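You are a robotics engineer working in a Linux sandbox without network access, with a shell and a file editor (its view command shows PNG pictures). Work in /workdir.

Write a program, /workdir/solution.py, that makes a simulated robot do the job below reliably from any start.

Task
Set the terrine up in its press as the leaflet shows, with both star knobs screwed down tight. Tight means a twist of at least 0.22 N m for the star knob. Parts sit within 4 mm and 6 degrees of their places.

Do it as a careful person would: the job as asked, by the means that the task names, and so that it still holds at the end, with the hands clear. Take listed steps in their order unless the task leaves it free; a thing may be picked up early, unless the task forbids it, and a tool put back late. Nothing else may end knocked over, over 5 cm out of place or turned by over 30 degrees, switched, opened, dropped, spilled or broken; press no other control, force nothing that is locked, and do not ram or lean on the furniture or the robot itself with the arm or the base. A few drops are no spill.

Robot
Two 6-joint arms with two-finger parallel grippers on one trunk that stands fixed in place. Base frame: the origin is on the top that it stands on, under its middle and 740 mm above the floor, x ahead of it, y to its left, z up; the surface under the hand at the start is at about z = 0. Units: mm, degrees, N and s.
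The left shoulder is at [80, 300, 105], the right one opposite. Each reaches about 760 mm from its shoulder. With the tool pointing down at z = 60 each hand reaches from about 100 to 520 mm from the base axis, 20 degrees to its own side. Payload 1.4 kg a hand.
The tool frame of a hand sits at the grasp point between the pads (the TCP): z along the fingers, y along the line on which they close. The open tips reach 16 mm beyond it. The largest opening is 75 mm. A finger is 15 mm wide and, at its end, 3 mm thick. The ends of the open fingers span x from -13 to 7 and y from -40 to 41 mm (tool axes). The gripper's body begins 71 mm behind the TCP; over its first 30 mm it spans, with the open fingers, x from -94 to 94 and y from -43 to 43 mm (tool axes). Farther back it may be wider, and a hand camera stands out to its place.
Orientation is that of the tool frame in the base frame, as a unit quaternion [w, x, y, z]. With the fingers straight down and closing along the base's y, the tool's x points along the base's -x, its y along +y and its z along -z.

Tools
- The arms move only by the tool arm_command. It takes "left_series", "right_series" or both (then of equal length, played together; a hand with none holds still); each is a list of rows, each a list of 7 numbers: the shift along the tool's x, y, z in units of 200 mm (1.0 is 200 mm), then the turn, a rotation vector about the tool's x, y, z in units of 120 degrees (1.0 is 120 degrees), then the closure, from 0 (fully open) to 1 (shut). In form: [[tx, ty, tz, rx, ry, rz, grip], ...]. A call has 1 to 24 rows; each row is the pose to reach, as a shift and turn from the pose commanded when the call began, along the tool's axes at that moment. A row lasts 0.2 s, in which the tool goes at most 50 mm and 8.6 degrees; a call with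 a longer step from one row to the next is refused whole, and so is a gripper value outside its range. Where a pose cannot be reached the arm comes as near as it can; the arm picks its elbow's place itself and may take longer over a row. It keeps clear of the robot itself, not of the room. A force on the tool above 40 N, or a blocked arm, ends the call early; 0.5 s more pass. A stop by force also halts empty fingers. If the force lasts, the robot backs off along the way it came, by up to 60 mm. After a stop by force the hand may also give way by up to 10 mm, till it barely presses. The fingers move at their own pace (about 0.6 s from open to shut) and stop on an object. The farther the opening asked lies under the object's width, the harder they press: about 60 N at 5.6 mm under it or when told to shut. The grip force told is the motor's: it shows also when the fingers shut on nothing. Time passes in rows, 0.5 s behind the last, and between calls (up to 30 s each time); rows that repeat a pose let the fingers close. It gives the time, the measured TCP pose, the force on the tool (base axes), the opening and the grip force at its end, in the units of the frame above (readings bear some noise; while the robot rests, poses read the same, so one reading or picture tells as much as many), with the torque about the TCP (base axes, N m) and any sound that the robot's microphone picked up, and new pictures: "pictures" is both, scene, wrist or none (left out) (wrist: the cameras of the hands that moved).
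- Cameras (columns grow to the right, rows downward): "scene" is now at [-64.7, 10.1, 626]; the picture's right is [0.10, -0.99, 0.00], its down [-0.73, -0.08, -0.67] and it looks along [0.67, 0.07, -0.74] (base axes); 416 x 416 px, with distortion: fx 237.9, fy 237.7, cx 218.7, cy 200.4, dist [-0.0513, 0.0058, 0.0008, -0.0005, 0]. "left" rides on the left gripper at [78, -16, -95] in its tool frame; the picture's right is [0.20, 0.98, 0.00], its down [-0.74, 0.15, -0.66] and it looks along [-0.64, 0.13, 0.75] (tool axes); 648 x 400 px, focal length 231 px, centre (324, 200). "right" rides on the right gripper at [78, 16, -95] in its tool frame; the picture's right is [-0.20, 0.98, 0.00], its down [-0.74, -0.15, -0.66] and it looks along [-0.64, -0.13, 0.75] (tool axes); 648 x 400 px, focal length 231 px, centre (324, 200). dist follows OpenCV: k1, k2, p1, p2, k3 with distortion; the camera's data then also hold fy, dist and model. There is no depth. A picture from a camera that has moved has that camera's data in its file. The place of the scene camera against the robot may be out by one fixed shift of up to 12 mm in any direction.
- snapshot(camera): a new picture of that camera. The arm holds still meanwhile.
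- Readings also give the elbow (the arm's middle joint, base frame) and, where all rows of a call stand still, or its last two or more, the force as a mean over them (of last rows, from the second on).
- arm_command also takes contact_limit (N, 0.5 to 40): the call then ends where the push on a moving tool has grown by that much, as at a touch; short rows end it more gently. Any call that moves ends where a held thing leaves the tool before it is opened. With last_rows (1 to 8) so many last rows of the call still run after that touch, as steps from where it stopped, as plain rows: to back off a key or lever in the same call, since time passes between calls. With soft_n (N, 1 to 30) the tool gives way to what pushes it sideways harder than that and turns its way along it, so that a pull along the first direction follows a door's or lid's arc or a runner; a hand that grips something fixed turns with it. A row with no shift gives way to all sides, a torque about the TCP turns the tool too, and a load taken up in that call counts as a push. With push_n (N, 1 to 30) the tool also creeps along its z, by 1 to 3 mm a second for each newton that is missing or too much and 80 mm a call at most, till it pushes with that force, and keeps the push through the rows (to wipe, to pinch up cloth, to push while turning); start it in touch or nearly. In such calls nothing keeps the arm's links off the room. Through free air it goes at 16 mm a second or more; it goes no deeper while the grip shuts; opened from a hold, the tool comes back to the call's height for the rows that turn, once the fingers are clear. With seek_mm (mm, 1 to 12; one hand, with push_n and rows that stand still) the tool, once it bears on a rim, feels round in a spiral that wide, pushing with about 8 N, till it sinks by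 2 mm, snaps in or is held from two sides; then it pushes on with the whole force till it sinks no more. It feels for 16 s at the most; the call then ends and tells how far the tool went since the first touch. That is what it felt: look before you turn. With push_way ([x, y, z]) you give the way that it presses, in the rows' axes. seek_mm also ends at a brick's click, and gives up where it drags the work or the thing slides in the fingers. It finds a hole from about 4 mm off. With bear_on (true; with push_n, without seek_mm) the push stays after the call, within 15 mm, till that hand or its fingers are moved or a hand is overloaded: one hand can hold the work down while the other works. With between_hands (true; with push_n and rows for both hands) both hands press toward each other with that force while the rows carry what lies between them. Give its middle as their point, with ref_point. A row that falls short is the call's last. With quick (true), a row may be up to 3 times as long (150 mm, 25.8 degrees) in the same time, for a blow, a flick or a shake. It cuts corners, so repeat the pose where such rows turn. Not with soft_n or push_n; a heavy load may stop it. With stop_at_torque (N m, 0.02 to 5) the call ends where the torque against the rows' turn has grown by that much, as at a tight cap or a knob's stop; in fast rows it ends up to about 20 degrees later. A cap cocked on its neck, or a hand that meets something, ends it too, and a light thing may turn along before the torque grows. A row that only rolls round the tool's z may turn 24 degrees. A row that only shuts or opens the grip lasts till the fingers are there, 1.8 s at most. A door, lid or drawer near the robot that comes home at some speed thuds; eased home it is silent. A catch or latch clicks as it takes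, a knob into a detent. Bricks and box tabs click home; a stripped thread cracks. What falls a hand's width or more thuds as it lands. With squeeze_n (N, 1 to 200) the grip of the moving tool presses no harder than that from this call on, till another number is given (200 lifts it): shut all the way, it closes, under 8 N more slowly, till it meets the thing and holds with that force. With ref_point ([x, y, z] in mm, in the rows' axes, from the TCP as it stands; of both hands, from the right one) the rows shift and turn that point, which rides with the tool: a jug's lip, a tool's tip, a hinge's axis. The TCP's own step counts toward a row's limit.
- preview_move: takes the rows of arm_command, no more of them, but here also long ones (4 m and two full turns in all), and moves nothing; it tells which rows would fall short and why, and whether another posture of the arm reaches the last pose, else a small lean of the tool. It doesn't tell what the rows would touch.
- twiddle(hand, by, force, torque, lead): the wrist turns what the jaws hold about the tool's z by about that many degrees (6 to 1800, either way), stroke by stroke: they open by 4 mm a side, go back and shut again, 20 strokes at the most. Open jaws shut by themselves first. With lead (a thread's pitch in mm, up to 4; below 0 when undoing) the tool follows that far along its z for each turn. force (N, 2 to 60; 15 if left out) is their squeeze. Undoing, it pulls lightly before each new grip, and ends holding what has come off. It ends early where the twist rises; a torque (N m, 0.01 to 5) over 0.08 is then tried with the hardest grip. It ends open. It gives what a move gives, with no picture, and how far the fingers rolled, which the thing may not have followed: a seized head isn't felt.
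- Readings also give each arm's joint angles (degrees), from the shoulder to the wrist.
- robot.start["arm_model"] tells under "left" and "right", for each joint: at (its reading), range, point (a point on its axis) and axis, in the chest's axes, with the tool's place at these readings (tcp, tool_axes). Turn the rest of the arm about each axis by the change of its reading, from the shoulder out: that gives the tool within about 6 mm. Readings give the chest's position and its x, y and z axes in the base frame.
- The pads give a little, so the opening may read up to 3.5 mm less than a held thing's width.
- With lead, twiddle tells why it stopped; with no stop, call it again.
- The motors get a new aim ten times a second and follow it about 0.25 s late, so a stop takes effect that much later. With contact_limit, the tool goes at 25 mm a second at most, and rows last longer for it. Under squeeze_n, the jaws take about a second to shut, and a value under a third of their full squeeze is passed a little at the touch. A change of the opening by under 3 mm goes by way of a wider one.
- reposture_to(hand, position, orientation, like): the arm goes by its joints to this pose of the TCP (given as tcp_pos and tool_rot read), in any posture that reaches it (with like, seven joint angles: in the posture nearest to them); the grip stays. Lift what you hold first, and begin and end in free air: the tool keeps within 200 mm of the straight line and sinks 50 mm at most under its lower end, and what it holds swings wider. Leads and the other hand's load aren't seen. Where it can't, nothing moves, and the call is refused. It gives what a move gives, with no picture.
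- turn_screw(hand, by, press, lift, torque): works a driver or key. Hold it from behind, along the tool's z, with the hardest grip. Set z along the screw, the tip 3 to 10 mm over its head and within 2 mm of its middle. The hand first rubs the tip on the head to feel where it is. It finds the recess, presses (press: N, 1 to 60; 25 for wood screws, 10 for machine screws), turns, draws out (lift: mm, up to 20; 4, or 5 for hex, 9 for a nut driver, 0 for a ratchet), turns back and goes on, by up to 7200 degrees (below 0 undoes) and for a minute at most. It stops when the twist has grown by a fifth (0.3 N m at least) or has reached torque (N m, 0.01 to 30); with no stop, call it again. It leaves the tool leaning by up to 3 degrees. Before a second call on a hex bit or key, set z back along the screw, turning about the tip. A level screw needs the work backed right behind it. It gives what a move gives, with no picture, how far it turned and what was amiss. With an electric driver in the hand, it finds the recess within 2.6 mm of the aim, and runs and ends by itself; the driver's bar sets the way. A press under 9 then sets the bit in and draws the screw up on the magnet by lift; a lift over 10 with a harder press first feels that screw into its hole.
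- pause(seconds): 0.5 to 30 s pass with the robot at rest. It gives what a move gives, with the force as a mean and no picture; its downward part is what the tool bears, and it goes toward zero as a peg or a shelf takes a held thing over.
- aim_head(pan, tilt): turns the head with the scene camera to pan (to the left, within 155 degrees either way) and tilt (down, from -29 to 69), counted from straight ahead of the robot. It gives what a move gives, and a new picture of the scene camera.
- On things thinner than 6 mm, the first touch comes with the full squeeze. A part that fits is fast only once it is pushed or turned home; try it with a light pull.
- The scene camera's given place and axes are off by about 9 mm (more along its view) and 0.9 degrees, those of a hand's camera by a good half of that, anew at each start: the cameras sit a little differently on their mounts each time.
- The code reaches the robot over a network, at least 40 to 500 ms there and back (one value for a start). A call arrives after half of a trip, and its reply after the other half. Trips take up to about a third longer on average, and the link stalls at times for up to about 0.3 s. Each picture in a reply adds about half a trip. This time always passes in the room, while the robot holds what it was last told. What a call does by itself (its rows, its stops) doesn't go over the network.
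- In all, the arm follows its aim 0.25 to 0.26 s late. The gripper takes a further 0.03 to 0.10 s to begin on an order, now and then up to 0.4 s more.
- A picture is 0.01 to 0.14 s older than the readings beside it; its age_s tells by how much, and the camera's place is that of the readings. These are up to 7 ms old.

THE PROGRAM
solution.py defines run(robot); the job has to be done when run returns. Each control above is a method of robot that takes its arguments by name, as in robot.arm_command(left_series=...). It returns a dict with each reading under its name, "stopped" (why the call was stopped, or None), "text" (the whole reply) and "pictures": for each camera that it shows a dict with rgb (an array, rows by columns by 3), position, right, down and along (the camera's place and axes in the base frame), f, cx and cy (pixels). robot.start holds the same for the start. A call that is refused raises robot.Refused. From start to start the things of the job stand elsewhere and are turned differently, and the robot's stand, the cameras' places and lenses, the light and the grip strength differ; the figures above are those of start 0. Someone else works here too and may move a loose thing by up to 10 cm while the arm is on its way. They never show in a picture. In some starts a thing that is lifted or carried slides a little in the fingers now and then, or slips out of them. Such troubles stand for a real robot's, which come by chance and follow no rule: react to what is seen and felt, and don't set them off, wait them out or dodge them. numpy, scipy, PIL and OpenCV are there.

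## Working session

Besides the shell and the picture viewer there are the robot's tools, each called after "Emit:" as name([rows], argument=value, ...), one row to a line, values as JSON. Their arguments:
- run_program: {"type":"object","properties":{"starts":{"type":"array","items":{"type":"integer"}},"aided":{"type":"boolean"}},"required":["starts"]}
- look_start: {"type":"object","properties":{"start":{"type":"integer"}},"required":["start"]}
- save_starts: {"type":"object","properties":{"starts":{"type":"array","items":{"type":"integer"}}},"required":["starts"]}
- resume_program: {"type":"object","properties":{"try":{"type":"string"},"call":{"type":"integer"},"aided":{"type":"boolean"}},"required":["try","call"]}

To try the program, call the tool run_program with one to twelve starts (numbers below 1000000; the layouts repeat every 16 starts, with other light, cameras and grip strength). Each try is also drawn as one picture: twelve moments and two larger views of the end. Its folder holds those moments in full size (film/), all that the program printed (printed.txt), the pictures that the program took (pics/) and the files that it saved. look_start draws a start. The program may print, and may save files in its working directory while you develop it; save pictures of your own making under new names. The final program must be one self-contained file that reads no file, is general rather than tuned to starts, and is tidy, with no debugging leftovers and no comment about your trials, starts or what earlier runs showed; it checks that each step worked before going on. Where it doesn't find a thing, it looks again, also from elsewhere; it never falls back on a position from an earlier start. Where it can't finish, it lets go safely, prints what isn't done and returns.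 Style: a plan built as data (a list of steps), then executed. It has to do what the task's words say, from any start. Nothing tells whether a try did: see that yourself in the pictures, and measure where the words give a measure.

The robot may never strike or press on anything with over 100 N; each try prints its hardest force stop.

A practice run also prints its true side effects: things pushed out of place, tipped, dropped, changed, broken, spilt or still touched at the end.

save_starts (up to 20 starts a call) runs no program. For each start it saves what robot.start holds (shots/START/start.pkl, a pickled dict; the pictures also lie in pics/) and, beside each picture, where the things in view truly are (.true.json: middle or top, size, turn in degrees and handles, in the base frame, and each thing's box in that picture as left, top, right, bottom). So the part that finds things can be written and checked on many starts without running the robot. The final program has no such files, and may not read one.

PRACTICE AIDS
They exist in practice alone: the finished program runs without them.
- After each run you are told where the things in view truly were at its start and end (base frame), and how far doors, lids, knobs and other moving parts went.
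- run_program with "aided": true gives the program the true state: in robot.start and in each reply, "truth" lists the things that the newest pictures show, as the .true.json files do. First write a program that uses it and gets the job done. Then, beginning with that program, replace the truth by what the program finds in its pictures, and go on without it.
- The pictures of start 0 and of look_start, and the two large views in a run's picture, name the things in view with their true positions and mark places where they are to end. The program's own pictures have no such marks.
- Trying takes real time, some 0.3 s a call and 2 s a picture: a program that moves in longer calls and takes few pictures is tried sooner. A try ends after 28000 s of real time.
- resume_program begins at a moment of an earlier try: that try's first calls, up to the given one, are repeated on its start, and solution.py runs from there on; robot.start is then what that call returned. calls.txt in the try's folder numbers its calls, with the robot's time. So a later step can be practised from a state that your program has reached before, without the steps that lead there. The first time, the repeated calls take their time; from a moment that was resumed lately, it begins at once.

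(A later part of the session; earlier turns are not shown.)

```bash
cd /workdir && cat src/i_job.py
```

```text
# ---------------------------------------------------------------- the job

# A step: what is done with which part; the part beneath it and how much of its play in that one may be used;
# its place on the press; and how far above that place it begins to slide in.
Step = namedtuple("Step", "action kind base play x height entry")
PLAN = [
    Step("place", "tray", "press", 0, 0, 11, 8),
    Step("place", "mould", "tray", 1, 0, 15, 16),
    Step("place", "plate", "mould", (0.8, 0.2), 0, 60, 15),
    Step("place", "block", "plate", 1.2, -RING_X, 70, 7.5),
    Step("place", "block", "plate", 1.2, RING_X, 70, 7.5),
    Step("place", "bar", "press", 0, 0, 110, 24),
    Step("fasten", "knob", "press", 0, -STUD_X, 130, 4),
    Step("fasten", "knob", "press", 0, STUD_X, 130, 4),
]
TRIES = 10
HEAD_VIEWS, MORE_HEAD_VIEWS = ((0, 52), (32, 52), (-32, 52)), ((0, 69), (60, 55), (-60, 55))
HAND_VIEWS = ((520, 80), (500, 380), (230, 120))  # the points that the left hand looks at, and mirrored the right
# How a part may come to lie otherwise in the fingers: it slides, it swings, or it was gripped far from its middle.
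SLIDE, SWING, OFF_MIDDLE = np.array([(3, 0.3, 5, 1.5, 6, 1), (6, 0.3, 6, 1.5, 18, 1), (40, 0.3, 2, 1, 2, 0.5)])
PITCH, TIGHT_HEIGHT = 1.25, 122.0
STROKES = 34  # so many are enough to run a knob down
STIFF_TORQUE = 0.19  # N m that the wrist reads when a knob begins to bear on the bar
TIGHT_TORQUE = 0.38  # N m beyond the free-running reading; 0.22 are asked for
LIGHT_SQUEEZE = 10  # N, so that the fingers slip on a knob before they can drag the press round


class Descent:
    """Lowers what an arm holds to a goal; goal() tells the latest idea of that pose."""

    def __init__(self, planner, arm, goal, entry):
        self.arm, self.thing, self.goal, self.entry, self.aside = arm, arm.load, goal, entry, np.eye(4)
        cost, ways = planner.giving(arm, self.thing, goal(), entry, [arm.grasp.grip], inv(self.thing.pose)[None], 3)
        if not np.isfinite(cost[0]):
            raise Trouble(f"the {self.thing.kind} cannot be set down as it is held")
        self.way = ways[0]
        self.errors = RANDOM.normal(size=(400, 3)) * (1.6, 1.6, 0.7 * (self.thing.part.turns == 2))
        self.odds = np.ones(len(self.errors))

    def tool(self, height, motion=np.eye(4)):
        return shift(z=height) @ self.goal() @ self.aside @ motion @ self.way @ inv(self.thing.pose)

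    def offset(self):
        return inv(self.goal()) @ self.thing.place() @ inv(self.way)

    def height(self):
        return self.offset()[2, 3]

    def beside(self):
        return norm(self.offset()[:2, 3]) > 7

    def wiggle(self, height):
        phase = np.radians(np.arange(1, 25) * 30)
        size = 4.5 * abs(np.sin(phase / 4)) ** 0.5
        sway = size * np.sin(1.5 * phase) * 30 / max(self.thing.shape.half[0], 75)
        self.arm.trace(self.tool(height, shift(size * np.cos(phase), size * np.sin(phase)) @ turn(Z, sway)), 20)

    def step_aside(self, tried):
        """Aims at where the opening likeliest is, now that it has not been found at this offset."""
        def fits(first, second):
            x, y, yaw = np.moveaxis(abs(first - second), -1, 0)
            return np.maximum(x, y + np.radians(yaw) * self.thing.shape.half[0]) < 1.4

        self.odds[fits(self.errors, np.r_[tried[:2, 3], yaw_of(tried)])] *= 0.1
        x, y, yaw = self.errors[(fits(self.errors[:, None], self.errors) @ self.odds).argmax()]
        self.aside = shift(x, y) @ turn(Z, yaw)

    def sinks(self):
        """Tries to slide the part home, and tells whether it went."""
        arm, inside, home = self.arm, self.entry - 3.5, min(self.entry / 2, 4)
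        arm.glide(self.tool(max(self.entry - 7, 0)), 3)
        self.tried = self.offset()
        if self.height() > inside:
            self.wiggle(self.entry - 5)
        if self.height() > inside + 1 or self.beside():
            return False
        if self.height() > 6:
            arm.glide(self.tool(2), 3)
        arm.push = 1.5
        arm.glide(self.tool(-1), 3)
        if self.height() > home:
            self.wiggle(-1)
        return self.height() < home and not self.beside()

    def bites(self):
        """Tries to start a knob on its thread, and tells whether it then withstands a light pull."""
        arm = self.arm
        arm.glide(self.tool(2), 3)
        self.tried, arm.push = self.offset(), 2
        self.wiggle(0)
        arm.trace(self.tool(-1, turn(Z, np.linspace(0, -FIRST_STROKE, 16)[1:])), 30)
        low, arm.push = self.height(), None
        arm.glide(self.tool(low + 6, turn(Z, -FIRST_STROKE)), 3)
        return self.height() < low + 2.5


class Job:
    def __init__(self, robot):
        self.belief = Belief()
        self.head = Head(robot, self.belief)
        self.arms = [Arm(robot, self.belief, name) for name in SIDES]
        self.things = [Thing(self.belief, kind) for kind in ["press"] + [step.kind for step in PLAN]]
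        self.press, self.room = self.things[0], Room(self.things)
        self.planner, self.finder = Planner(self.room, self.arms), Finder(self.belief, self.room)
        self.calibrated, self.done = set(), {}

    # ---- looking

    def first(self, kind):
        return next(thing for thing in self.things if thing.kind == kind)

    def unused(self, kind):
        """The parts of a kind that no step is done with; one that has got onto the press goes before the others."""
        parts = [thing for thing in self.things
                 if thing.kind == kind and thing.known and thing not in self.done.values()]
        return [thing for thing in parts if thing.place()[2, 3] > 30] or parts

    def look(self, arm, *things, least=LEAST_SUPPORT, slides=(SLIDE, SWING)):
        """Takes a picture and measures the things in it.  Tells of each whether it is there, or None."""
        picture, seen = arm.snap(), []
        for thing in things:
            others = [other for other in self.finder.others(thing)
                      if norm(other.place()[:2, 3] - thing.place()[:2, 3]) < 330]
            if thing.held:
                drifts = slides
                self.belief.doubt(thing, SLIDE / 8)
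            elif thing.carrier or thing is self.press:
                drifts = [ON_TABLE * (2 if thing.carrier else 4)]
            else:
                drifts = [ON_TABLE * 8] + [LEANING] * bool(self.finder.doubts(thing, thing.place()))
            seen.append(self.belief.observe(arm, picture, thing, others, drifts, least))
        return seen

    def lose(self, thing):
        self.finder.refuted.append((thing.kind, thing.place()))
        thing.forget()
        raise Trouble(f"the {thing.kind} is not where it was thought to be")

    def head_views(self, aims):
        pictures = [self.head.snap(pan, tilt) for pan, tilt in aims]
        for picture, arm in product(pictures, self.arms):
            for hull in arm.hulls():
                picture.cover(put(inv(self.head.camera(picture)), hull), 1)
        return [(self.head, picture) for picture in pictures]

    def further_views(self):
        """Yields views from ever other places: the head's first, then the hands'."""
        yield self.head_views(MORE_HEAD_VIEWS)
        if self.press.known and not any(arm.load for arm in self.arms):
            for arm in self.arms:
                self.call(arm)
                for centre in [self.press.place()[:3, 3] + (0, 0, 60)] + [(x, y * arm.side, 0) for x, y in HAND_VIEWS]:
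                    for q in self.planner.viewpoints(arm, centre, 2):
                        self.room.travel(arm, q)
                        yield [(arm, arm.snap())]

    def survey(self, step):
        """Finds the things afresh.  The part of the step may also have got onto the press."""
        for arm in self.arms:
            self.park(arm)
        finder, overview, further = self.finder, self.head_views(HEAD_VIEWS), self.further_views()
        finder.hunches = [(step.kind, shift(z=height) @ self.seat(step), self.press)
                          for height in (0, step.entry) if self.press.known]
        finder.find_leaflets(overview)
        finder.review(overview)
        finder.scan(overview, SURE)
        finder.map_clutter(overview)
        views = list(overview)
        while finder.missing and (more := next(further, None)):
            finder.scan(more, SURE)
            views += more
        finder.scan(views, LIKELY)
        finder.map_clutter(overview)
        if not self.press.known:
            raise Trouble("the press is not to be seen")

    def inspect(self, thing):
        """Measures a part on the press afresh, from two sides."""
        arm, seen = self.call_any(), []
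        self.belief.doubt(thing, ON_TABLE + ASKEW / 2)
        for q in self.planner.viewpoints(arm, thing.place()[:3, 3], 2):
            self.room.travel(arm, q)
            seen += self.look(arm, self.press, thing)[1:]
        if True not in seen:
            self.lose(thing)

    def calibrate(self, arm):
        """Learns the camera's mount from the fingers, and the joints' errors from views of the press.

        A misfit in the first picture would mislead all later ones, so each picture is tried as the first.
        """
        def learn(order):
            self.belief.restore(naive)
            supports = []
            for picture in order:
                self.belief.observe(arm, picture, self.press, self.finder.others(self.press))
                supports.append(self.press.support)
                arm.wobble(0)
            return np.array(supports), self.belief.backup()

        pictures = []
        arm.unlearn()
        self.belief.doubt(self.press, ON_TABLE)
        for q in self.planner.viewpoints(arm, self.press.place()[:3, 3] + (0, 0, 30), 7):
            self.room.travel(arm, q)
            if not pictures:
                arm.see_fingers()
                naive = self.belief.backup()
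            pictures.append(arm.snap())
            supports, best = max((learn(pictures[i:] + pictures[:i]) for i in range(len(pictures))),
                                 key=lambda outcome: outcome[0].sum())
            self.belief.restore(best)
            if (supports > 0.47).sum() >= 4:
                self.calibrated.add(arm)
                return
        self.lose(self.press)

    # ---- moving

    def park(self, arm):
        """Takes an arm out of the way; with a load it only swings outward."""
        if arm.load:
            self.room.travel(arm, np.r_[-50, READY[1:]])
        elif not arm.parked:
            self.room.travel(arm, np.r_[arm.q[0], READY[1:]])
            arm.follow([PARKED], 44)

    def call(self, arm):
        """Makes room for an arm and brings it out; the first time, its errors are measured."""
        for other in self.arms:
            if other is not arm:
                self.park(other)
        if arm.parked:
            arm.follow([READY], 44)
        elif arm.adrift:
            self.room.travel(arm, np.r_[np.clip(arm.q[0], -120, 120), READY[1:]])
        if arm.adrift:
            arm.take_aim()
        if arm not in self.calibrated:
            self.calibrate(arm)

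    def call_any(self):
        """Calls the arm that is out already, or else the one nearer to the press."""
        arm = min(self.arms, key=lambda arm: (arm.parked, -arm.side * self.press.place()[1, 3]))
        self.call(arm)
        return arm

    def withdraw(self, arm, far):
        """Draws a hand back, or lifts its load, in a way that is within its reach."""
        ways = [backed(arm.place(), far), arm.place() @ shift(z=-far)] * (not arm.load)
        for goal in ways + [shift(z=far) @ arm.place(), shift(z=far / 2) @ arm.place()]:
            if leeway(arm.posture(goal)) > -2:
                return arm.glide(goal, 6 if arm.load else 8)

    def approach(self, thing, choice, far):
        """Brings the open fingers round a thing, measuring it on the way."""
        arm, before = choice.arm, thing.place()
        self.call(arm)
        arm.grasp, arm.opening = choice, choice.grip.opening
        self.room.travel(arm, arm.posture(backed(thing.place() @ choice.reach, far)))
        # A part that lies otherwise than is thought may still show many of its edges.
        wary = self.finder.doubts(thing, before) < 2 and not thing.carrier
        for distance in (32, 8):
            least = (thing.part.match if distance > 8 else thing.support - 0.22) if wary else 0
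            if self.look(arm, thing, least=max(least, LEAST_SUPPORT)) != [True]:
                self.lose(thing)
            moved = untwist(inv(before) @ thing.place())
            if distance > 8 and (norm(moved[:3]) > 14 or norm(moved[3:]) > 10):
                raise Trouble(f"the {thing.kind} lies otherwise than was thought")
            arm.glide(backed(thing.place() @ choice.reach, distance))
        arm.settle(thing.place() @ choice.reach, 1.2, 3)

    def take(self, thing, choice):
        """Grips a thing and lifts it."""
        arm = choice.arm
        self.approach(thing, choice, 65)
        off = untwist(inv(arm.place()) @ thing.place() @ choice.reach)
        arm.grip(0)
        if not arm.holds():
            arm.grip(choice.grip.opening)
            self.lose(thing)
        meant = twist(off * (1, 0, 1, 0, 1, 0)) @ inv(choice.hold)
        self.belief.assume(thing, meant, (1.2, 0.4, 1.2, 0.8, 1.2, 0.6), arm)
        arm.load = thing
        self.withdraw(arm, 25)
        self.check_load(arm, slides=(SLIDE, SWING, OFF_MIDDLE))
        if thing.support < NO_SUPPORT:
            raise Trouble(f"the {thing.kind} is not held as was meant")
        arm.check_slide()

    def check_load(self, arm, *marks, **options):
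        """Measures the load in the fingers, and the marks beneath it."""
        if not arm.holds():
            arm.drop()
            raise Trouble("the part has slipped out of the fingers")
        return self.look(arm, *marks, arm.load, **options)[:-1]

    def release(self, arm, carrier):
        """Lets go of the load where it stands and draws back."""
        thing = arm.load
        arm.relax()
        self.belief.hand_over(thing, carrier, (0.8, 0.8, 1.5, 1, 1, 1))
        arm.load = None
        arm.grip(min(arm.width + 15, WIDEST))
        self.withdraw(arm, 40)

    def set_down(self, arm, spot):
        """Puts the load on the table."""
        thing, descent = arm.load, Descent(self.planner, arm, lambda: upright(spot, arm.overhang()), 0)
        self.room.travel(arm, arm.posture(descent.tool(16)))
        self.check_load(arm)
        arm.glide(descent.tool(4), 4)
        arm.push = 1
        arm.glide(descent.tool(-1.5), 3)
        self.release(arm, None)
        self.belief.assume(thing, upright(thing.pose, 0), ON_TABLE * 2)
        self.look(arm, thing)

    def seat(self, step):
        """Where a step's part is to go: as near its place on the press as its play in the part beneath allows."""
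        base = inv(self.press.place()) @ self.first(step.base).place()
        yaw = (yaw_of(base) + 90) % 180 - 90
        off = base[:2, 3] + (0, step.x * np.radians(yaw))
        x, y = np.sign(off) * np.maximum(abs(off) - step.play, 0)
        return self.press.place() @ shift(step.x + x, y, step.height) @ turn(Z, yaw)

    def fetch(self, step):
        """Takes a part for a step; if no one grasp will do, it is first moved to where one does."""
        goal = self.seat(step)
        for hop in range(3):
            loose = self.unused(step.kind)
            if not loose:
                raise Trouble(f"no {step.kind} is to be seen")
            choice, thing = min(((self.planner.choose(thing, goal, step.entry), thing) for thing in loose),
                                key=lambda pair: pair[0].cost)
            cost, spot = self.planner.relay(thing, goal, step.entry) if choice.cost > 45 else (np.inf, None)
            if cost < choice.cost - 10 * hop:
                choice = self.planner.choose(thing, spot, 0)
            else:
                spot = None
            if choice.arm:
                self.take(thing, choice)
                if spot is None:
                    return choice.arm
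                self.set_down(choice.arm, spot)
            elif tilt_of(thing.place()) > 80:  # a block that lies may as well be stood on its other end
                self.belief.assume(thing, thing.place() @ shift(z=thing.shape.height) @ turn(X, 180), FLAT)
        raise Trouble(f"the {step.kind} cannot be brought to its place")

    def insert(self, arm, step, test):
        """Carries the load to its place and tries it there, each time a little aside, till it passes the test."""
        marks = dict.fromkeys([self.press, self.first(step.base)])
        descent = Descent(self.planner, arm, lambda: self.seat(step), step.entry)
        self.room.travel(arm, arm.posture(descent.tool(step.entry + 14)))
        seen = self.check_load(arm, *marks)
        for attempt in range(5):
            arm.check_slide()
            arm.settle(descent.tool(step.entry + 7), 1.5, 2)
            seen += self.check_load(arm, *marks)
            if True not in seen and False in seen:
                self.lose(self.press)
            arm.settle(descent.tool(step.entry + 4), 0.7, 5)
            if test(descent):
                return
            arm.push = None
            arm.glide(shift(z=step.entry + 7 - descent.height()) @ arm.place(), 4)
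            descent.step_aside(descent.tried)
        raise Trouble(f"the {step.kind} does not go in")

    def sits_well(self, thing, step):
        offset = shift(-step.x, 0, -step.height) @ thing.pose
        yaw = (yaw_of(offset) + 90) % 180 - 90 if thing.part.turns == 2 else 0
        down = offset[2, 3] < max(4, step.entry / 3)
        return down and norm(offset[:2, 3]) < 3.5 and np.hypot(yaw, tilt_of(offset)) < 5

    def in_place(self, step):
        """The step's part if, after some trouble, it proves to sit in its place all the same."""
        for thing in self.unused(step.kind):
            if thing.carrier is self.press:
                self.inspect(thing)
                if self.sits_well(thing, step):
                    return thing
        return None

    # ---- the actions of the plan, which return their part

    def place(self, step):
        """Sets a part in its place and checks in a picture that it sits there."""
        thing = self.in_place(step)
        if not thing:
            arm = self.fetch(step)
            thing = arm.load
            self.insert(arm, step, Descent.sinks)
            self.release(arm, self.press)
            seen = self.look(arm, *dict.fromkeys([self.press, self.first(step.base)]), thing)[-1]
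            if not (seen and self.sits_well(thing, step)):
                raise Trouble(f"the {step.kind} is not seen to sit well")
        self.belief.constrain(thing, upright(thing.pose, step.height), (9, 9, 0.4, 0.3, 0.3, 9))
        self.press.riders.append(thing)
        return thing

    def fasten(self, step):
        """Starts a knob on its stud and screws it tight."""
        knob = self.in_place(step)
        if not knob:
            arm = self.fetch(step)
            knob = arm.load
            self.insert(arm, step, Descent.bites)
            self.release(arm, self.press)
            self.belief.assume(knob, shift(step.x, 0, step.height) @ turn(Z, yaw_of(knob.pose)),
                               (0.4, 0.4, 1, 0.5, 0.5, 4), self.press)
            self.look(arm, self.press, knob)
        if not self.tighten(knob):
            self.belief.assume(knob, self.seat(step) @ turn(Z, yaw_of(knob.pose)), ON_TABLE + ASKEW)
            raise Trouble("the knob has not taken to its thread")
        return knob

    def tighten(self, knob):
        """Spins a knob down in a light grip and, when it stops, turns it on in a firm one.  Tells if it is tight."""
        choice = self.planner.turning(knob)
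        if not choice.arm:
            raise Trouble("the knob is out of reach")
        arm, free = choice.arm, []
        self.approach(knob, choice._replace(grip=choice.grip._replace(opening=56)), 40)

        def swing(start, end, opening, **options):
            arm.opening = opening
            angles = np.linspace(start, end, 2 + int(abs(end - start) / 7))[1:]
            arm.trace(knob.place() @ turn(Z, -angles) @ choice.reach, 40, **options)
            return arm.reply[arm.name + "_wrist_torque"][Z]

        for stroke in range(STROKES + 6):
            arm.push = 1.5 if stroke < 4 else None
            torque = swing(0, STROKE, 0, squeeze_n=LIGHT_SQUEEZE)
            arm.push = None
            if not arm.holds():
                self.lose(knob)
            knob.pose[2, 3] = max(knob.pose[2, 3] - PITCH * STROKE / 360, TIGHT_HEIGHT)
            idle = np.clip(np.median(free), 0.04, 0.15) if free else 0.1
            free.append(torque)
            if torque > STIFF_TORQUE or stroke >= STROKES:
                swing(STROKE, STROKE / 2, 56)
                arm.grip(0)
                for angle in np.arange(STROKE / 2, STROKE, 1.2):
                    if swing(angle, angle + 1.2, 0) > idle + TIGHT_TORQUE:
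                        arm.relax()
                        arm.grip(56)
                        self.withdraw(arm, 40)
                        return True
            swing(STROKE, 0, 56)
        return False

    # ---- going through the plan

    def free_hands(self):
        """After trouble, gets the hands and their loads clear of the work."""
        for arm in self.arms:
            arm.push, arm.adrift = None, True
            if not arm.load and arm.opening < WIDEST:
                arm.grip(min(max(arm.width + 15 * (arm.opening == 0), arm.opening), WIDEST))
            if not arm.parked and self.room.gaps(arm, arm.q, arm.width, arm.load) < 22:
                self.withdraw(arm, 30)
            if arm.load:
                self.check_load(arm)

    def put_loads_down(self):
        for arm in self.arms:
            if arm.load:
                self.set_down(arm, self.planner.resting_place(arm))

    def carry_out(self, step):
        """Does a step, trying again after trouble, and tells whether it is done."""
        for attempt in range(TRIES):
            self.planner.whim = 2.0 * attempt
            try:
                if attempt:
                    self.free_hands()
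                if attempt % 3 == 2:
                    self.calibrated.clear()
                if self.finder.missing:
                    self.survey(step)
                if any(arm.load for arm in self.arms):
                    self.put_loads_down()
                    self.survey(step)
                if not self.calibrated:
                    self.call_any()
                self.done[step] = getattr(self, step.action)(step)
                return True
            except Trouble as trouble:
                print(f"To {step.action} the {step.kind}: {trouble}.")
        return False

    def stand_down(self):
        """Leaves the hands empty and clear.  A load for which there is no room is lowered till it touches."""
        for attempt in range(6):
            with suppress(Trouble):
                for arm in self.arms:
                    if arm.load and attempt > 2:
                        arm.lower_load()
                if attempt or len(self.done) < len(PLAN):
                    self.free_hands()
                    self.put_loads_down()
                for arm in self.arms:
                    self.park(arm)
                return
        print("The hands could not be parked.")

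    def run(self):
        for arm in self.arms:
            with suppress(Trouble):
                arm.follow([np.r_[arm.q[0], READY[1:]], PARKED], 44)
        for step in PLAN:
            if not self.carry_out(step):
                break
        self.stand_down()
        left = [f"{step.action} the {step.kind}" for step in PLAN if step not in self.done]
        print("Not done: " + ", ".join(left) + "." if left else "The terrine is in its press and both knobs are tight.")


def run(robot):
    Job(robot).run()
```

```bash
cd /workdir && cat src/h_survey.py; cat src/y_stress.txt
```

```text
# ---------------------------------------------------------------- finding things

# How a thing shows from above: its tint, its half sizes and the heights between which it is that wide;
# how far off a patch may put it, how many such patches are tried, its pose when it rests like that,
# what such a find starts behind by, and what it loses each time that a close look does not bear it out.
FLAT = np.array([6, 6, 0.1, 0.1, 0.1, 4])
LEANING = np.array([8, 8, 7, 7, 7, 4])  # a part that has fallen may lie on the edge of something
Look = namedtuple("Look", "tint a b heights error count rest handicap penalty", defaults=(FLAT, 5, np.eye(4), 0, 0.12))


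def flat_or_leaning(tint, a, b, high):
    return [Look(tint, a, b, (0, high)), Look(tint, a, b, (7, 7 + high), LEANING, 3, shift(z=7), 0.15)]


LOOKS = {
    "leaflet": [Look(LIGHT, 215, 20, (0,), np.array([15, 15, 3, 0.6, 0.6, 4]), 16)],
    "press": [Look(LIGHT, 135, 58, (0, 10))],
    "tray": flat_or_leaning(LIGHT, 95, 42, 20),
    "mould": flat_or_leaning(ORANGE, 80, 28, 60),
    "plate": flat_or_leaning(LIGHT, 75, 23, 9),
    "bar": flat_or_leaning(LIGHT, 133, 14, 12),
    "block": [Look(BLUE, 12, 12, (0, 40), penalty=0.3)] + [
        Look(BLUE, 20, 12, (4, 20), FLAT * (1, 1, 1, 1, 1, 4), 3, shift(-20 * s, 0, 12.2) @ turn(Y, 90 * s), 0.45)
        for s in ENDS],
    "knob": [Look(DARK, 19, 19, (11, 24), FLAT * (1, 1, 1, 1, 1, 6))],
}
Find = namedtuple("Find", "merit pose error carrier eye picture")
SURE, LIKELY = 1.27, 1.1  # merits of a find: how well it fills its stencil plus the share of its edges seen
ASKEW = np.array([0, 0, 3, 3, 3, 0])  # how a part may sit on the press
HUNCH = 0.65  # stands in for the stencil where a thing is looked for at a given place


def stencil(look, yaw):
    """Weights that add up a footprint and take off what lies along its four sides."""
    margin = 9 + look.a / 10
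    marks = CELL * np.arange(-(half := int((np.hypot(look.a, look.b) + margin) / CELL) + 1), half + 1)
    spots = abs(np.stack(np.meshgrid(marks, marks, indexing="ij"), -1) @ turn(Z, yaw)[:2, :2]) - (look.a, look.b)
    within, beyond = ramp(spots, 0, -CELL), ramp(spots, 1, 1 + CELL) * ramp(spots, margin + CELL, margin)
    inside, ends, sides = within.prod(-1), beyond[..., 0] * within[..., 1], within[..., 0] * beyond[..., 1]
    return inside / inside.sum() - ends / ends.sum() / 2 - sides / sides.sum() / 2


def from_above(picture, camera, image, height):
    """An image of the picture's size, redrawn on the map at some height; what is not in view is nan."""
    points = put(inv(camera), MAP + (0, 0, height))
    pixels = picture.project(points)
    return np.where(picture.shows(pixels) & (points[..., 2] > 30), pick(image.astype(np.float32), pixels), np.nan)


def patches(picture, camera, look):
    """How well, and where on the table, patches have the tint and outline of a thing; y points off the camera."""
    tinted = likeness(picture.image, look.tint)
    solid = np.nan_to_num(np.min([from_above(picture, camera, tinted, z) for z in look.heights], 0), nan=0.4)
    yaws = np.arange(0, 180, 5 if look.a > 50 else 15) if look.a > look.b else [0]
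    scores = np.array([cv2.filter2D(solid, -1, stencil(look, yaw)) for yaw in yaws])
    best = scores.max(0) + RANDOM.uniform(0, 1e-4, solid.shape)
    peaks = np.argwhere((best == ndimage.maximum_filter(best, 9)) & (best > 0.3))
    found = []
    for i, j in sorted(peaks, key=lambda cell: -best[tuple(cell)])[:look.count]:
        spot = shift(*MAP[i, j]) @ turn(Z, yaws[scores[:, i, j].argmax()])
        found.append((best[i, j], spot @ turn(Z, 180 * (put(inv(spot), camera[None, :3, 3])[0, 1] > 0))))
    return found


class Finder:
    """Looks for things in views, which are pairs of a camera and its picture."""

    def __init__(self, belief, room):
        self.belief, self.room, self.hunches, self.refuted = belief, room, [], []
        self.leaflets = [Thing(belief, "leaflet") for _ in range(3)]

    @property
    def missing(self):
        return [thing for thing in self.room.things if not thing.found]

    def others(self, thing):
        return [other for other in self.room.things if other.known and other is not thing]

    def taken(self, thing, pose):
        """Whether a pose would put a thing into the middle of another; on the press only its twin counts."""
        middle = put(pose, np.array([(*thing.shape.prisms[0, :2], max(6, thing.shape.height / 5))]))
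        return any(other.shape.distance(put(inv(other.place()), middle))[0] < 4
                   for other in self.others(thing) if pose[2, 3] < 8 or other.kind == thing.kind)

    def doubts(self, thing, pose):
        """How often a close look has not shown such a thing there, standing or lying like that."""
        return sum(kind == thing.kind and norm(other[:3, 3] - pose[:3, 3]) < 25 and tilt_of(inv(other) @ pose) < 45
                   for kind, other in self.refuted)

    def search(self, thing, views):
        """Fits a thing's edges to every patch that looks like it, and to every hunch."""
        for eye, picture in views:
            camera, looks = eye.camera(picture), LOOKS[thing.kind]
            others = [(other.shape, inv(camera) @ other.place()) for other in self.others(thing)]
            guesses = [(score - look.handicap, spot @ look.rest, look.error, None)
                       for look in looks for score, spot in patches(picture, camera, look)]
            guesses += [(HUNCH, pose, looks[0].error + ASKEW * bool(carrier or tilt_of(pose) > 1), carrier)
                        for kind, pose, carrier in self.hunches if kind == thing.kind]
            for score, pose, error, carrier in guesses:
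                within_reach = np.hypot(pose[0, 3] - 60, abs(pose[1, 3]) - 300) < 700
                if (within_reach or not thing.part) and not self.taken(thing, pose):
                    fit = Sighting(picture, thing.shape, inv(camera) @ pose, scatter(pose, error), others).fit()
                    if fit and fit.length > 20:
                        pose = pose @ twist(fit.offset)
                        merit = score + fit.support - looks[0].penalty * self.doubts(thing, pose)
                        yield Find(merit, pose, error, carrier, eye, picture)

    def adopt(self, thing, finds, least):
        """Takes the best find as a thing's pose, if it has that much merit, and tells whether it has."""
        finds = [find for find in finds if find.merit > least and not self.taken(thing, find.pose)]
        if finds:
            _, pose, error, carrier, eye, picture = max(finds, key=lambda find: find.merit)
            if thing.kind == "press" and pose[:3, 0] @ thing.pose[:3, 0] < 0:
                pose = pose @ turn(Z, 180)
            if carrier:
                self.belief.assume(thing, inv(carrier.place()) @ pose, 4 * ON_TABLE + ASKEW, carrier)
            else:
                self.belief.assume(thing, pose, np.maximum(error, (50, 50, 0.1, 0.1, 0.1, 30)))
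                forecast = Forecast(self.belief, lambda change: inv(eye.camera(picture, change)) @ thing.place(change))
                forecast.learn(np.zeros(6), np.linalg.inv(thing.scatter((3, 3, 99, 99, 99, 3))))
        return bool(finds)

    def measure(self, thing, views):
        return [self.belief.observe(eye, picture, thing, self.others(thing)) for eye, picture in views]

    def find_leaflets(self, views):
        """Adds the leaflets that stand about to the obstacles, once."""
        finds = list(self.search(self.leaflets[0], views)) if self.leaflets else []
        while self.leaflets:
            leaflet = self.leaflets.pop()
            if self.adopt(leaflet, finds, SURE):
                self.room.things.append(leaflet)

    def review(self, views):
        """Checks the press, and keeps only a hunch of each loose part, since someone may have moved it."""
        for thing in self.room.things:
            if thing.kind == "press" and thing.found:
                seen = self.measure(thing, views)
                if False in seen and True not in seen:
                    thing.forget()
            elif thing.part and thing.found and not thing.carrier:
                self.hunches.append((thing.kind, thing.place(), None))
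                thing.forget()

    def scan(self, views, least):
        for thing in self.missing:
            if self.adopt(thing, self.search(thing, views), least):
                self.measure(thing, views)

    def foreign(self, picture, camera):
        """The map of what is neither bare table nor a known thing, in one picture."""
        red, green, blue = np.moveaxis(np.log(cv2.GaussianBlur(picture.image, (0, 0), 0.8) + 0.03), -1, 0)
        bare = (abs(red - green) < 0.1) & (blue - green > -0.25) & (blue - red < 0.13) & (green > -1.1)
        picture = copy(picture)
        picture.covered = picture.covered.copy()
        solids = [(thing.shape, thing.place()) for thing in self.room.things if thing.known]
        for shape, pose in solids + [(POLE, np.eye(4))] + [(ARM_FOOT, shift(60, 300 * s)) for s in ENDS]:
            for corners in shape.corners.reshape(-1, 8, 3):
                picture.cover(put(inv(camera) @ pose, corners), 5)
        return from_above(picture, camera, ~bare, 0)

    def map_clutter(self, views):
        maps = [self.foreign(picture, eye.camera(picture)) for eye, picture in views]
        taken = np.nan_to_num(np.fmin.reduce(maps)) > 0.5
        taken = ndimage.binary_closing(ndimage.binary_opening(taken, iterations=2), iterations=3)
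        self.room.note_clutter(ndimage.binary_fill_holes(taken))


# ---- stress: each kind is dropped once on something
STRESS = dict(todo={'tray', 'mould', 'plate', 'block', 'bar'})
_insert = Job.insert
def insert(s, arm, step, test):
    thing = arm.load
    if thing.kind not in STRESS['todo']: return _insert(s, arm, step, test)
    STRESS['todo'].remove(thing.kind); rng = np.random.default_rng(int(abs(s.press.place()[0, 3]) * 1000) + len(STRESS['todo']))
    balls = thing.shape.balls()
    for k in range(20000):
        here = thing.place()
        if thing.kind == 'block':
            pose = shift(*(here[:2, 3] + rng.normal(size=2) * 25), rng.uniform(30, 50)) @ turn(Z, rng.uniform(0, 360)) @ turn(Y, 45) @ turn(Z, rng.uniform(0, 360))
            hit = np.ones(3, bool); lo = 0
        else:
            pose = shift(*(here[:2, 3] + rng.normal(size=2) * (60 + k / 30)), rng.uniform(45, 90)) @ turn(Z, yaw_of(here) + rng.normal() * 35)
            pts = put(upright(pose, -3), balls[:, :3]); hit = np.zeros(len(pts), bool); lo = 0.08
            for o in s.things:
                if o.known and o is not thing and not o.carrier: hit |= o.shape.distance(put(inv(o.place()), pts)) < (4 if o.kind in ('knob', 'block') else 0)
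            if not lo < hit.mean() < 0.4: continue
        q = arm.solve(pose @ inv(thing.pose))
        if leeway(q) > 5 and s.room.gaps(arm, q, arm.width + 15, thing) > 12 and 140 < pose[0, 3] < 520 and abs(pose[1, 3]) < 400: break
    else: say('STRESS none'); return _insert(s, arm, step, test)
    say('STRESS drop', thing.kind, pose[:3, 3], 'share', hit.mean())
    s.room.travel(arm, q); arm.grip(min(arm.width + 15, WIDEST)); arm.drop()
    raise Trouble('stress drop')
Job.insert = insert
PLAN[:] = PLAN[:6]
```

```bash
cd /workdir && for s in 48 50 54 49; do echo "=== $s"; grep -nE "STRESS|To place|Not done|lose|Trouble" runs/023_start$s/say.txt | cut -c1-170 | head -40; cat runs/023_start$s/printed.txt | cut -c1-170 | head -30; done
```

```text
=== 48
67:[26] STRESS drop tray [463.1 270.   81.1] share 0.3
68:[28] PRINT To place the tray: stress drop.
142:[89] PRINT To place the tray: no tray is to be seen.
272:[161] PRINT To place the tray: the tray is not where it was thought to be.
315:[211] PRINT To place the tray: no tray is to be seen.
382:[266] PRINT To place the tray: the tray is not where it was thought to be.
487:[335] PRINT To place the tray: no tray is to be seen.
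530:[385] PRINT To place the tray: no tray is to be seen.
601:[434] PRINT To place the tray: the tray cannot be brought to its place.
639:[446] PRINT To place the tray: the tray cannot be brought to its place.
646:[447] PRINT To place the tray: the tray cannot be brought to its place.
647:[450] PRINT Not done: place the tray, place the mould, place the plate, place the block, place the block, place the bar.
[450] Not done: place the tray, place the mould, place the plate, 
=== 50
67:[28] STRESS drop tray [339.  296.7  71.4] share 0.14
68:[30] PRINT To place the tray: stress drop.
166:[93] PRINT To place the tray: the tray is not where it was thought to be.
295:[169] PRINT To place the tray: the tray is not where it was thought to be.
338:[219] PRINT To place the tray: no tray is to be seen.
381:[268] PRINT To place the tray: no tray is to be seen.
510:[344] PRINT To place the tray: the tray is not where it was thought to be.
553:[397] PRINT To place the tray: no tray is to be seen.
596:[448] PRINT To place the tray: no tray is to be seen.
725:[521] PRINT To place the tray: the tray is not where it was thought to be.
792:[577] PRINT To place the tray: the tray is not where it was thought to be.
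793:[580] PRINT Not done: place the tray, place the mould, place the plate, place the block, place the block, place the bar.
[580] Not done: place the tray, place the mould, place the plate, 
=== 54
67:[27] STRESS drop tray [273.2 267.7  69.3] share 0.12
68:[29] PRINT To place the tray: stress drop.
166:[93] PRINT To place the tray: the tray is not where it was thought to be.
320:[169] PRINT To place the tray: the tray is not where it was thought to be.
363:[220] PRINT To place the tray: no tray is to be seen.
406:[270] PRINT To place the tray: no tray is to be seen.
511:[340] PRINT To place the tray: no tray is to be seen.
554:[394] PRINT To place the tray: no tray is to be seen.
597:[444] PRINT To place the tray: no tray is to be seen.
763:[516] PRINT To place the tray: no tray is to be seen.
806:[565] PRINT To place the tray: no tray is to be seen.
807:[569] PRINT Not done: place the tray, place the mould, place the plate, place the block, place the block, place the bar.
[569] Not done: place the tray, place the mould, place the plate, 
=== 49
67:[26] STRESS drop tray [ 274.8 -152.1   78.7] share 0.22
68:[28] PRINT To place the tray: stress drop.
160:[106] STRESS drop mould [ 280.5 -149.3   68.7] share 0.28
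161:[108] PRINT To place the mould: stress drop.
212:[153] STRESS drop plate [ 469.4 -376.4   65. ] share 0.08
213:[155] PRINT To place the plate: stress drop.
235:[167] PRINT To place the plate: the plate is not where it was thought to be.
334:[236] PRINT To place the plate: the plate is not where it was thought to be.
393:[289] PRINT To place the plate: the plate lies otherwise than was thought.
421:[328] STRESS none
462:[373] STRESS drop bar [ 366.3 -122.7   79.8] share 0.11
463:[375] PRINT To place the bar: stress drop.
477:[383] PRINT To place the bar: the bar cannot be brought to its place.
515:[396] PRINT To place the bar: the bar cannot be brought to its place.
522:[398] PRINT To place the bar: the bar cannot be brought to its place.
529:[400] PRINT To place the bar: the bar cannot be brought to its place.
567:[414] PRINT To place the bar: the bar cannot be brought to its place.
574:[416] PRINT To place the bar: the bar cannot be brought to its place.
581:[418] PRINT To place the bar: the bar cannot be brought to its place.
619:[431] PRINT To place the bar: the bar cannot be brought to its place.
626:[433] PRINT To place the bar: the bar cannot be brought to its place.
627:[437] PRINT Not done: place the bar.
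[437] Not done: place the bar.
```

```bash
cd /workdir && cat src/z_dev.py; ls runs/023_start48 runs/023_start48/film; cat dev/full.py dev/ov.py | head -90
```

```text
import pickle, time, traceback, sys
np.set_printoptions(precision=1, suppress=True, linewidth=250)
LOG, CALLS, NOW = [], [0], {}
NAMES = {'terrine press': 'press', 'drip tray': 'tray', 'terrine mould': 'mould', 'pressing plate': 'plate', 'bridge bar': 'bar', 'pusher block': 'block', 'star knob': 'knob'}
OUT = open('say.txt', 'w')
_print = print
def say(*a): _print('[%d]' % CALLS[0], *[round(float(x), 2) if isinstance(x, float) else x for x in a], file=OUT, flush=True)
def print(*a):
    say('PRINT', *a)
    if not a[0].startswith(('To ', 'real')): _print('[%d]' % CALLS[0], a[0][:60])
class Spy:
    def __init__(s, r): s.r = r; s.start = r.start; s.Refused = r.Refused; s.truth = r.start.get('truth')
    def __getattr__(s, n):
        def f(**k):
            if CALLS[0] > 800: raise SystemExit('too long')
            o = getattr(s.r, n)(**k); CALLS[0] += 1
            if o.get('pictures'): s.truth = o.get('truth')
            odd = [l for l in o['text'].split('\n') if l and not l.startswith(('left_', 'right_', 'chest', 'head', 'time', 'left joints allow', 'right joints allow'))]
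            if o.get('stopped') or (odd and n == 'arm_command'): say('   REPLY:', o.get('stopped'), odd)
            return o
        return f
def wrap(cls, name, after):
    old = getattr(cls, name)
    def new(s, *a, **k):
        t0 = time.process_time(); r = old(s, *a, **k); after(s, r, time.process_time() - t0, *a, **k); return r
    setattr(cls, name, new)
_cmd = Arm.command
def cmd(s, aims, **k):
    q0, a0 = s.q, s.aim
    try: _cmd(s, aims, **k)
    finally:
        who = [f.name for f in traceback.extract_stack(limit=7)[:-1] if f.name not in ('new', 'follow', 'trace')][-3:]
        f, tq, d = s.reply[s.name + '_wrist_force'], s.reply[s.name + '_wrist_torque'], NOW.get('descent')
        LOG.append(dict(kind='move', n=CALLS[0], h=s.name, who=who, q0=q0, a0=a0, aims=np.array(aims), q=s.q, sag=s.bend, load=s.load and (s.load.kind, s.load.pose), w=s.width, f=f, tq=tq, err=s.errors.copy()))
        if d and s is d.arm and s.load is d.thing and 'travel' not in who: say('      mv', '.'.join(who), untwist(d.offset()), 'F', f, 'w', s.width)
        elif 'tighten' in who: say('      mv', '.'.join(who), s.place()[:3, 3], 'yaw %.1f' % yaw_of(s.place() @ turn(Z, 90)), 'F', f, 'T', tq, 'w', s.width, s.reply[s.name + '_gripper_force'])
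Arm.command = cmd
wrap(Descent, '__init__', lambda s, *a: NOW.update(descent=s))
wrap(Descent, 'step_aside', lambda s, *a: say('   ASIDE', untwist(s.aside)))
wrap(Job, 'sits_well', lambda s, r, t, th, step: say('   SEAT', th.kind, r, th.pose[:3, 3], 'yaw %.1f tilt %.1f' % (yaw_of(th.pose), tilt_of(th.pose))))
def chosen(s, c, t, th, *a): say('CHOOSE', th.kind, c.cost, c.arm and (c.arm.name, c.grip[:4], untwist(inv(DOWN) @ c.reach)[3:]), '%.1fs' % t)
wrap(Planner, 'choose', chosen); wrap(Planner, 'turning', chosen)
wrap(Planner, 'relay', lambda s, r, t, *a: say('RELAY', r[0], r[1] is not None and (r[1][:2, 3], round(yaw_of(r[1]))), '%.1fs' % t))
FITS = []
wrap(Sighting, 'fit', lambda s, f, t: FITS.append((s, f)))
_obs = Belief.observe
def obs(s, eye, picture, thing, others=(), *a, **k):
    t0 = time.process_time(); FITS.clear(); r = _obs(s, eye, picture, thing, others, *a, **k); S, f = FITS[0]
    tr = [t for t in (eye.robot.truth or []) if NAMES.get(t['name']) == thing.kind]; p = thing.place(); c = put(p, np.array([[0, 0, getattr(thing.shape, 'height', 0) / 2]]))[0]
    t = min(tr, key=lambda t: norm(c - t['centre']), default=None)
    say('   obs', getattr(eye, 'name', 'head'), thing.kind + '*' * thing.held, {True: 'OK', False: 'FAIL', None: 'none'}[r], f and ('s%.2f l%d' % (f.support, f.length)), f and f.offset, *[('alone' if thing.riders and S_.shape is thing.shape else 'wide') + ' s%.2f' % g.support + (' %s' % g.offset if g.support > f.support + 0.1 or thing.riders and S_.shape is thing.shape else '') for S_, g in FITS[1:] if g],
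        'at', c, *(['err', c - t['centre'], 'yaw %.1f' % ((yaw_of(p) - t['yaw'] + 180 / getattr(thing.part, 'turns', 2)) % (360 / getattr(thing.part, 'turns', 2)) - 180 / getattr(thing.part, 'turns', 2)), 'tilt', t['tilt']] if t else []))
    if thing.kind != 'fingers': LOG.append(dict(kind='obs', n=CALLS[0], h=getattr(eye, 'name', 'head'), thing=thing.kind, held=thing.held, data=picture.data, wood=eye.wood, covered=np.packbits(picture.covered), seen=S.seen, spread=S.spread, others=[(o.kind, S.seen @ inv(p) @ o.place()) for o in others], riders=[(o.kind, o.pose) for o in thing.riders], fit=f and tuple(f), ok=bool(r), truth=eye.robot.truth, w=getattr(eye, 'width', 0), place=p, err=eye.errors.copy(), camera=eye.camera(picture)))
    return r
Belief.observe = obs
wrap(Head, 'snap', lambda s, p, t, *a: LOG.append(dict(kind='scene', n=CALLS[0], data=p.data, wood=s.wood, truth=s.robot.truth, q=[arm.q for arm in NOW['job'].arms], aim=a)))
_adopt = Finder.adopt
def adopt(s, thing, finds, least):
    finds = sorted(finds, key=lambda f: -f.merit); r = _adopt(s, thing, finds, least)
    say('ADOPT', thing.kind, least, r and (thing.place()[:3, 3], round(yaw_of(thing.place())), round(tilt_of(thing.place()))), *['%.2f%s' % (f.merit, f.pose[:3, 3].round().astype(int)) for f in finds[:5]])
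    return r
Finder.adopt = adopt
wrap(Arm, 'snap', lambda s, p, t: LOG.append(dict(kind='wrist', n=CALLS[0], h=s.name, data=p.data, wood=s.wood, covered=np.packbits(p.covered), camera=s.camera(p))))
def run(robot):
    t0 = time.time()
    try:
        NOW['job'] = job = Job(Spy(robot)); job.run()
    finally:
        print('real %.0f cpu %.0f' % (time.time() - t0, time.process_time())); pickle.dump(LOG, open('log.pkl', 'wb'))
runs/023_start48:
calls.txt
film
film.png
log.pkl
pics
printed.txt
say.txt
solution.py

runs/023_start48/film:
00_0s.png
01_88s.png
02_261s.png
03_435s.png
04_569s.png
05_659s.png
06_799s.png
07_965s.png
08_985s.png
09_1117s.png
10_1136s.png
11_1289s.png
from ov import *
def full(e):
    im=(255*(e['data']['rgb']/255.)**0.75).astype(np.uint8).copy();return im
if __name__=='__main__':
    ims=[]
    for a in sys.argv[1:]:
        run,n=a.split(':');L=load(run);E=[e for e in L if e['kind']=='obs' and e['n']==int(n)]
        im=full(E[0])
        if not os.environ.get('RAW'):
          for e in E:
            if not e['fit']: continue
            S=sight(e);pts,px,out,ln,c=S.visible(e['fit'][0])
            if len(px)<3: continue
            m,cl=S.picture.edges_near(px,out,c,2)
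            for p,w in zip(px,cl): im[int(p[1]+.5),int(p[0]+.5)]=(0,255,0) if w>0.4 else (255,0,255)
        cv2.putText(im,a,(3,14),0,0.5,(255,255,0),1);ims.append(im)
    mont(ims,2,os.environ.get('O','a'))
import os;os.environ['OPENBLAS_NUM_THREADS']='1'
import pickle,sys,glob
from core import *
np.set_printoptions(precision=2, suppress=True, linewidth=200)
def load(run): return pickle.load(open(glob.glob(f'/workdir/runs/{run}*/log.pkl')[0],'rb'))
def pic(e):
    p=Picture(e['data'],e['wood']);p.covered=np.unpackbits(e['covered'])[:p.covered.size].reshape(p.covered.shape);return p
def sight(e,p=None,shape=None):
    return Sighting(p or pic(e),shape or SHAPES[e['thing']],e['seen'],e['spread'],[(SHAPES[k],q) for k,q in e['others']])
def draw(e,refit=True,size=640,over=True,gamma=0.75,pad=12):
    S=sight(e);f=S.fit() if refit else (e['fit'] and Fit(*e['fit']))
    off=f.offset if f else np.zeros(6)
    pts,px,out,ln,c=S.visible(off)
    if len(px)<3: px=np.array([[0,0],[647,399.]]);over=False
    lo=np.maximum(px.min(0)-pad,0).astype(int);hi=np.minimum(px.max(0)+pad,S.picture.size).astype(int)
    k=min(size/(hi-lo)[0],size*0.75/(hi-lo)[1])
    im=(255*(e['data']['rgb'][lo[1]:hi[1],lo[0]:hi[0]]/255.)**gamma).astype(np.uint8)
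    im=cv2.resize(im,None,fx=k,fy=k,interpolation=cv2.INTER_CUBIC)
    if over:
        m,cl=S.picture.edges_near(px,out,c,2)
        for p,w in zip(px,cl):
            q=((p+0.5-lo)*k-0.5).round().astype(int);cv2.circle(im,tuple(map(int,q)),1,(0,255,0) if w>0.4 else (255,0,255),-1)
    o=np.zeros((int(size*0.75)+1,size+1,3),np.uint8);o[:im.shape[0],:im.shape[1]]=im
    cv2.putText(o,'%d %s%s %s'%(e['n'],e['thing'],'*'*e['held'],f and '%.2f'%f.support),(3,14),0,0.5,(255,255,0),1)
    return o
def mont(ims,cols=2,name='a'):
    while len(ims)%cols: ims.append(np.zeros_like(ims[0]))
    cv2.imwrite(f'/workdir/v/{name}.png',np.vstack([np.hstack(ims[i:i+cols]) for i in range(0,len(ims),cols)])[...,::-1])
if __name__=='__main__':
    L=load(sys.argv[1]);kind=sys.argv[2];ns=list(map(int,sys.argv[3:]))
    E=[e for e in L if e['kind']=='obs' and e['thing']==kind and (not ns or e['n'] in ns)]
    n=len(E);size=640 if n<=4 else 430 if n<=9 else 320
    mont([draw(e,size=size,over=not os.environ.get('RAW'),refit=not os.environ.get('OLD')) for e in E[:16]],2 if n<=4 else 3 if n<=9 else 4,os.environ.get('O','a'))
```

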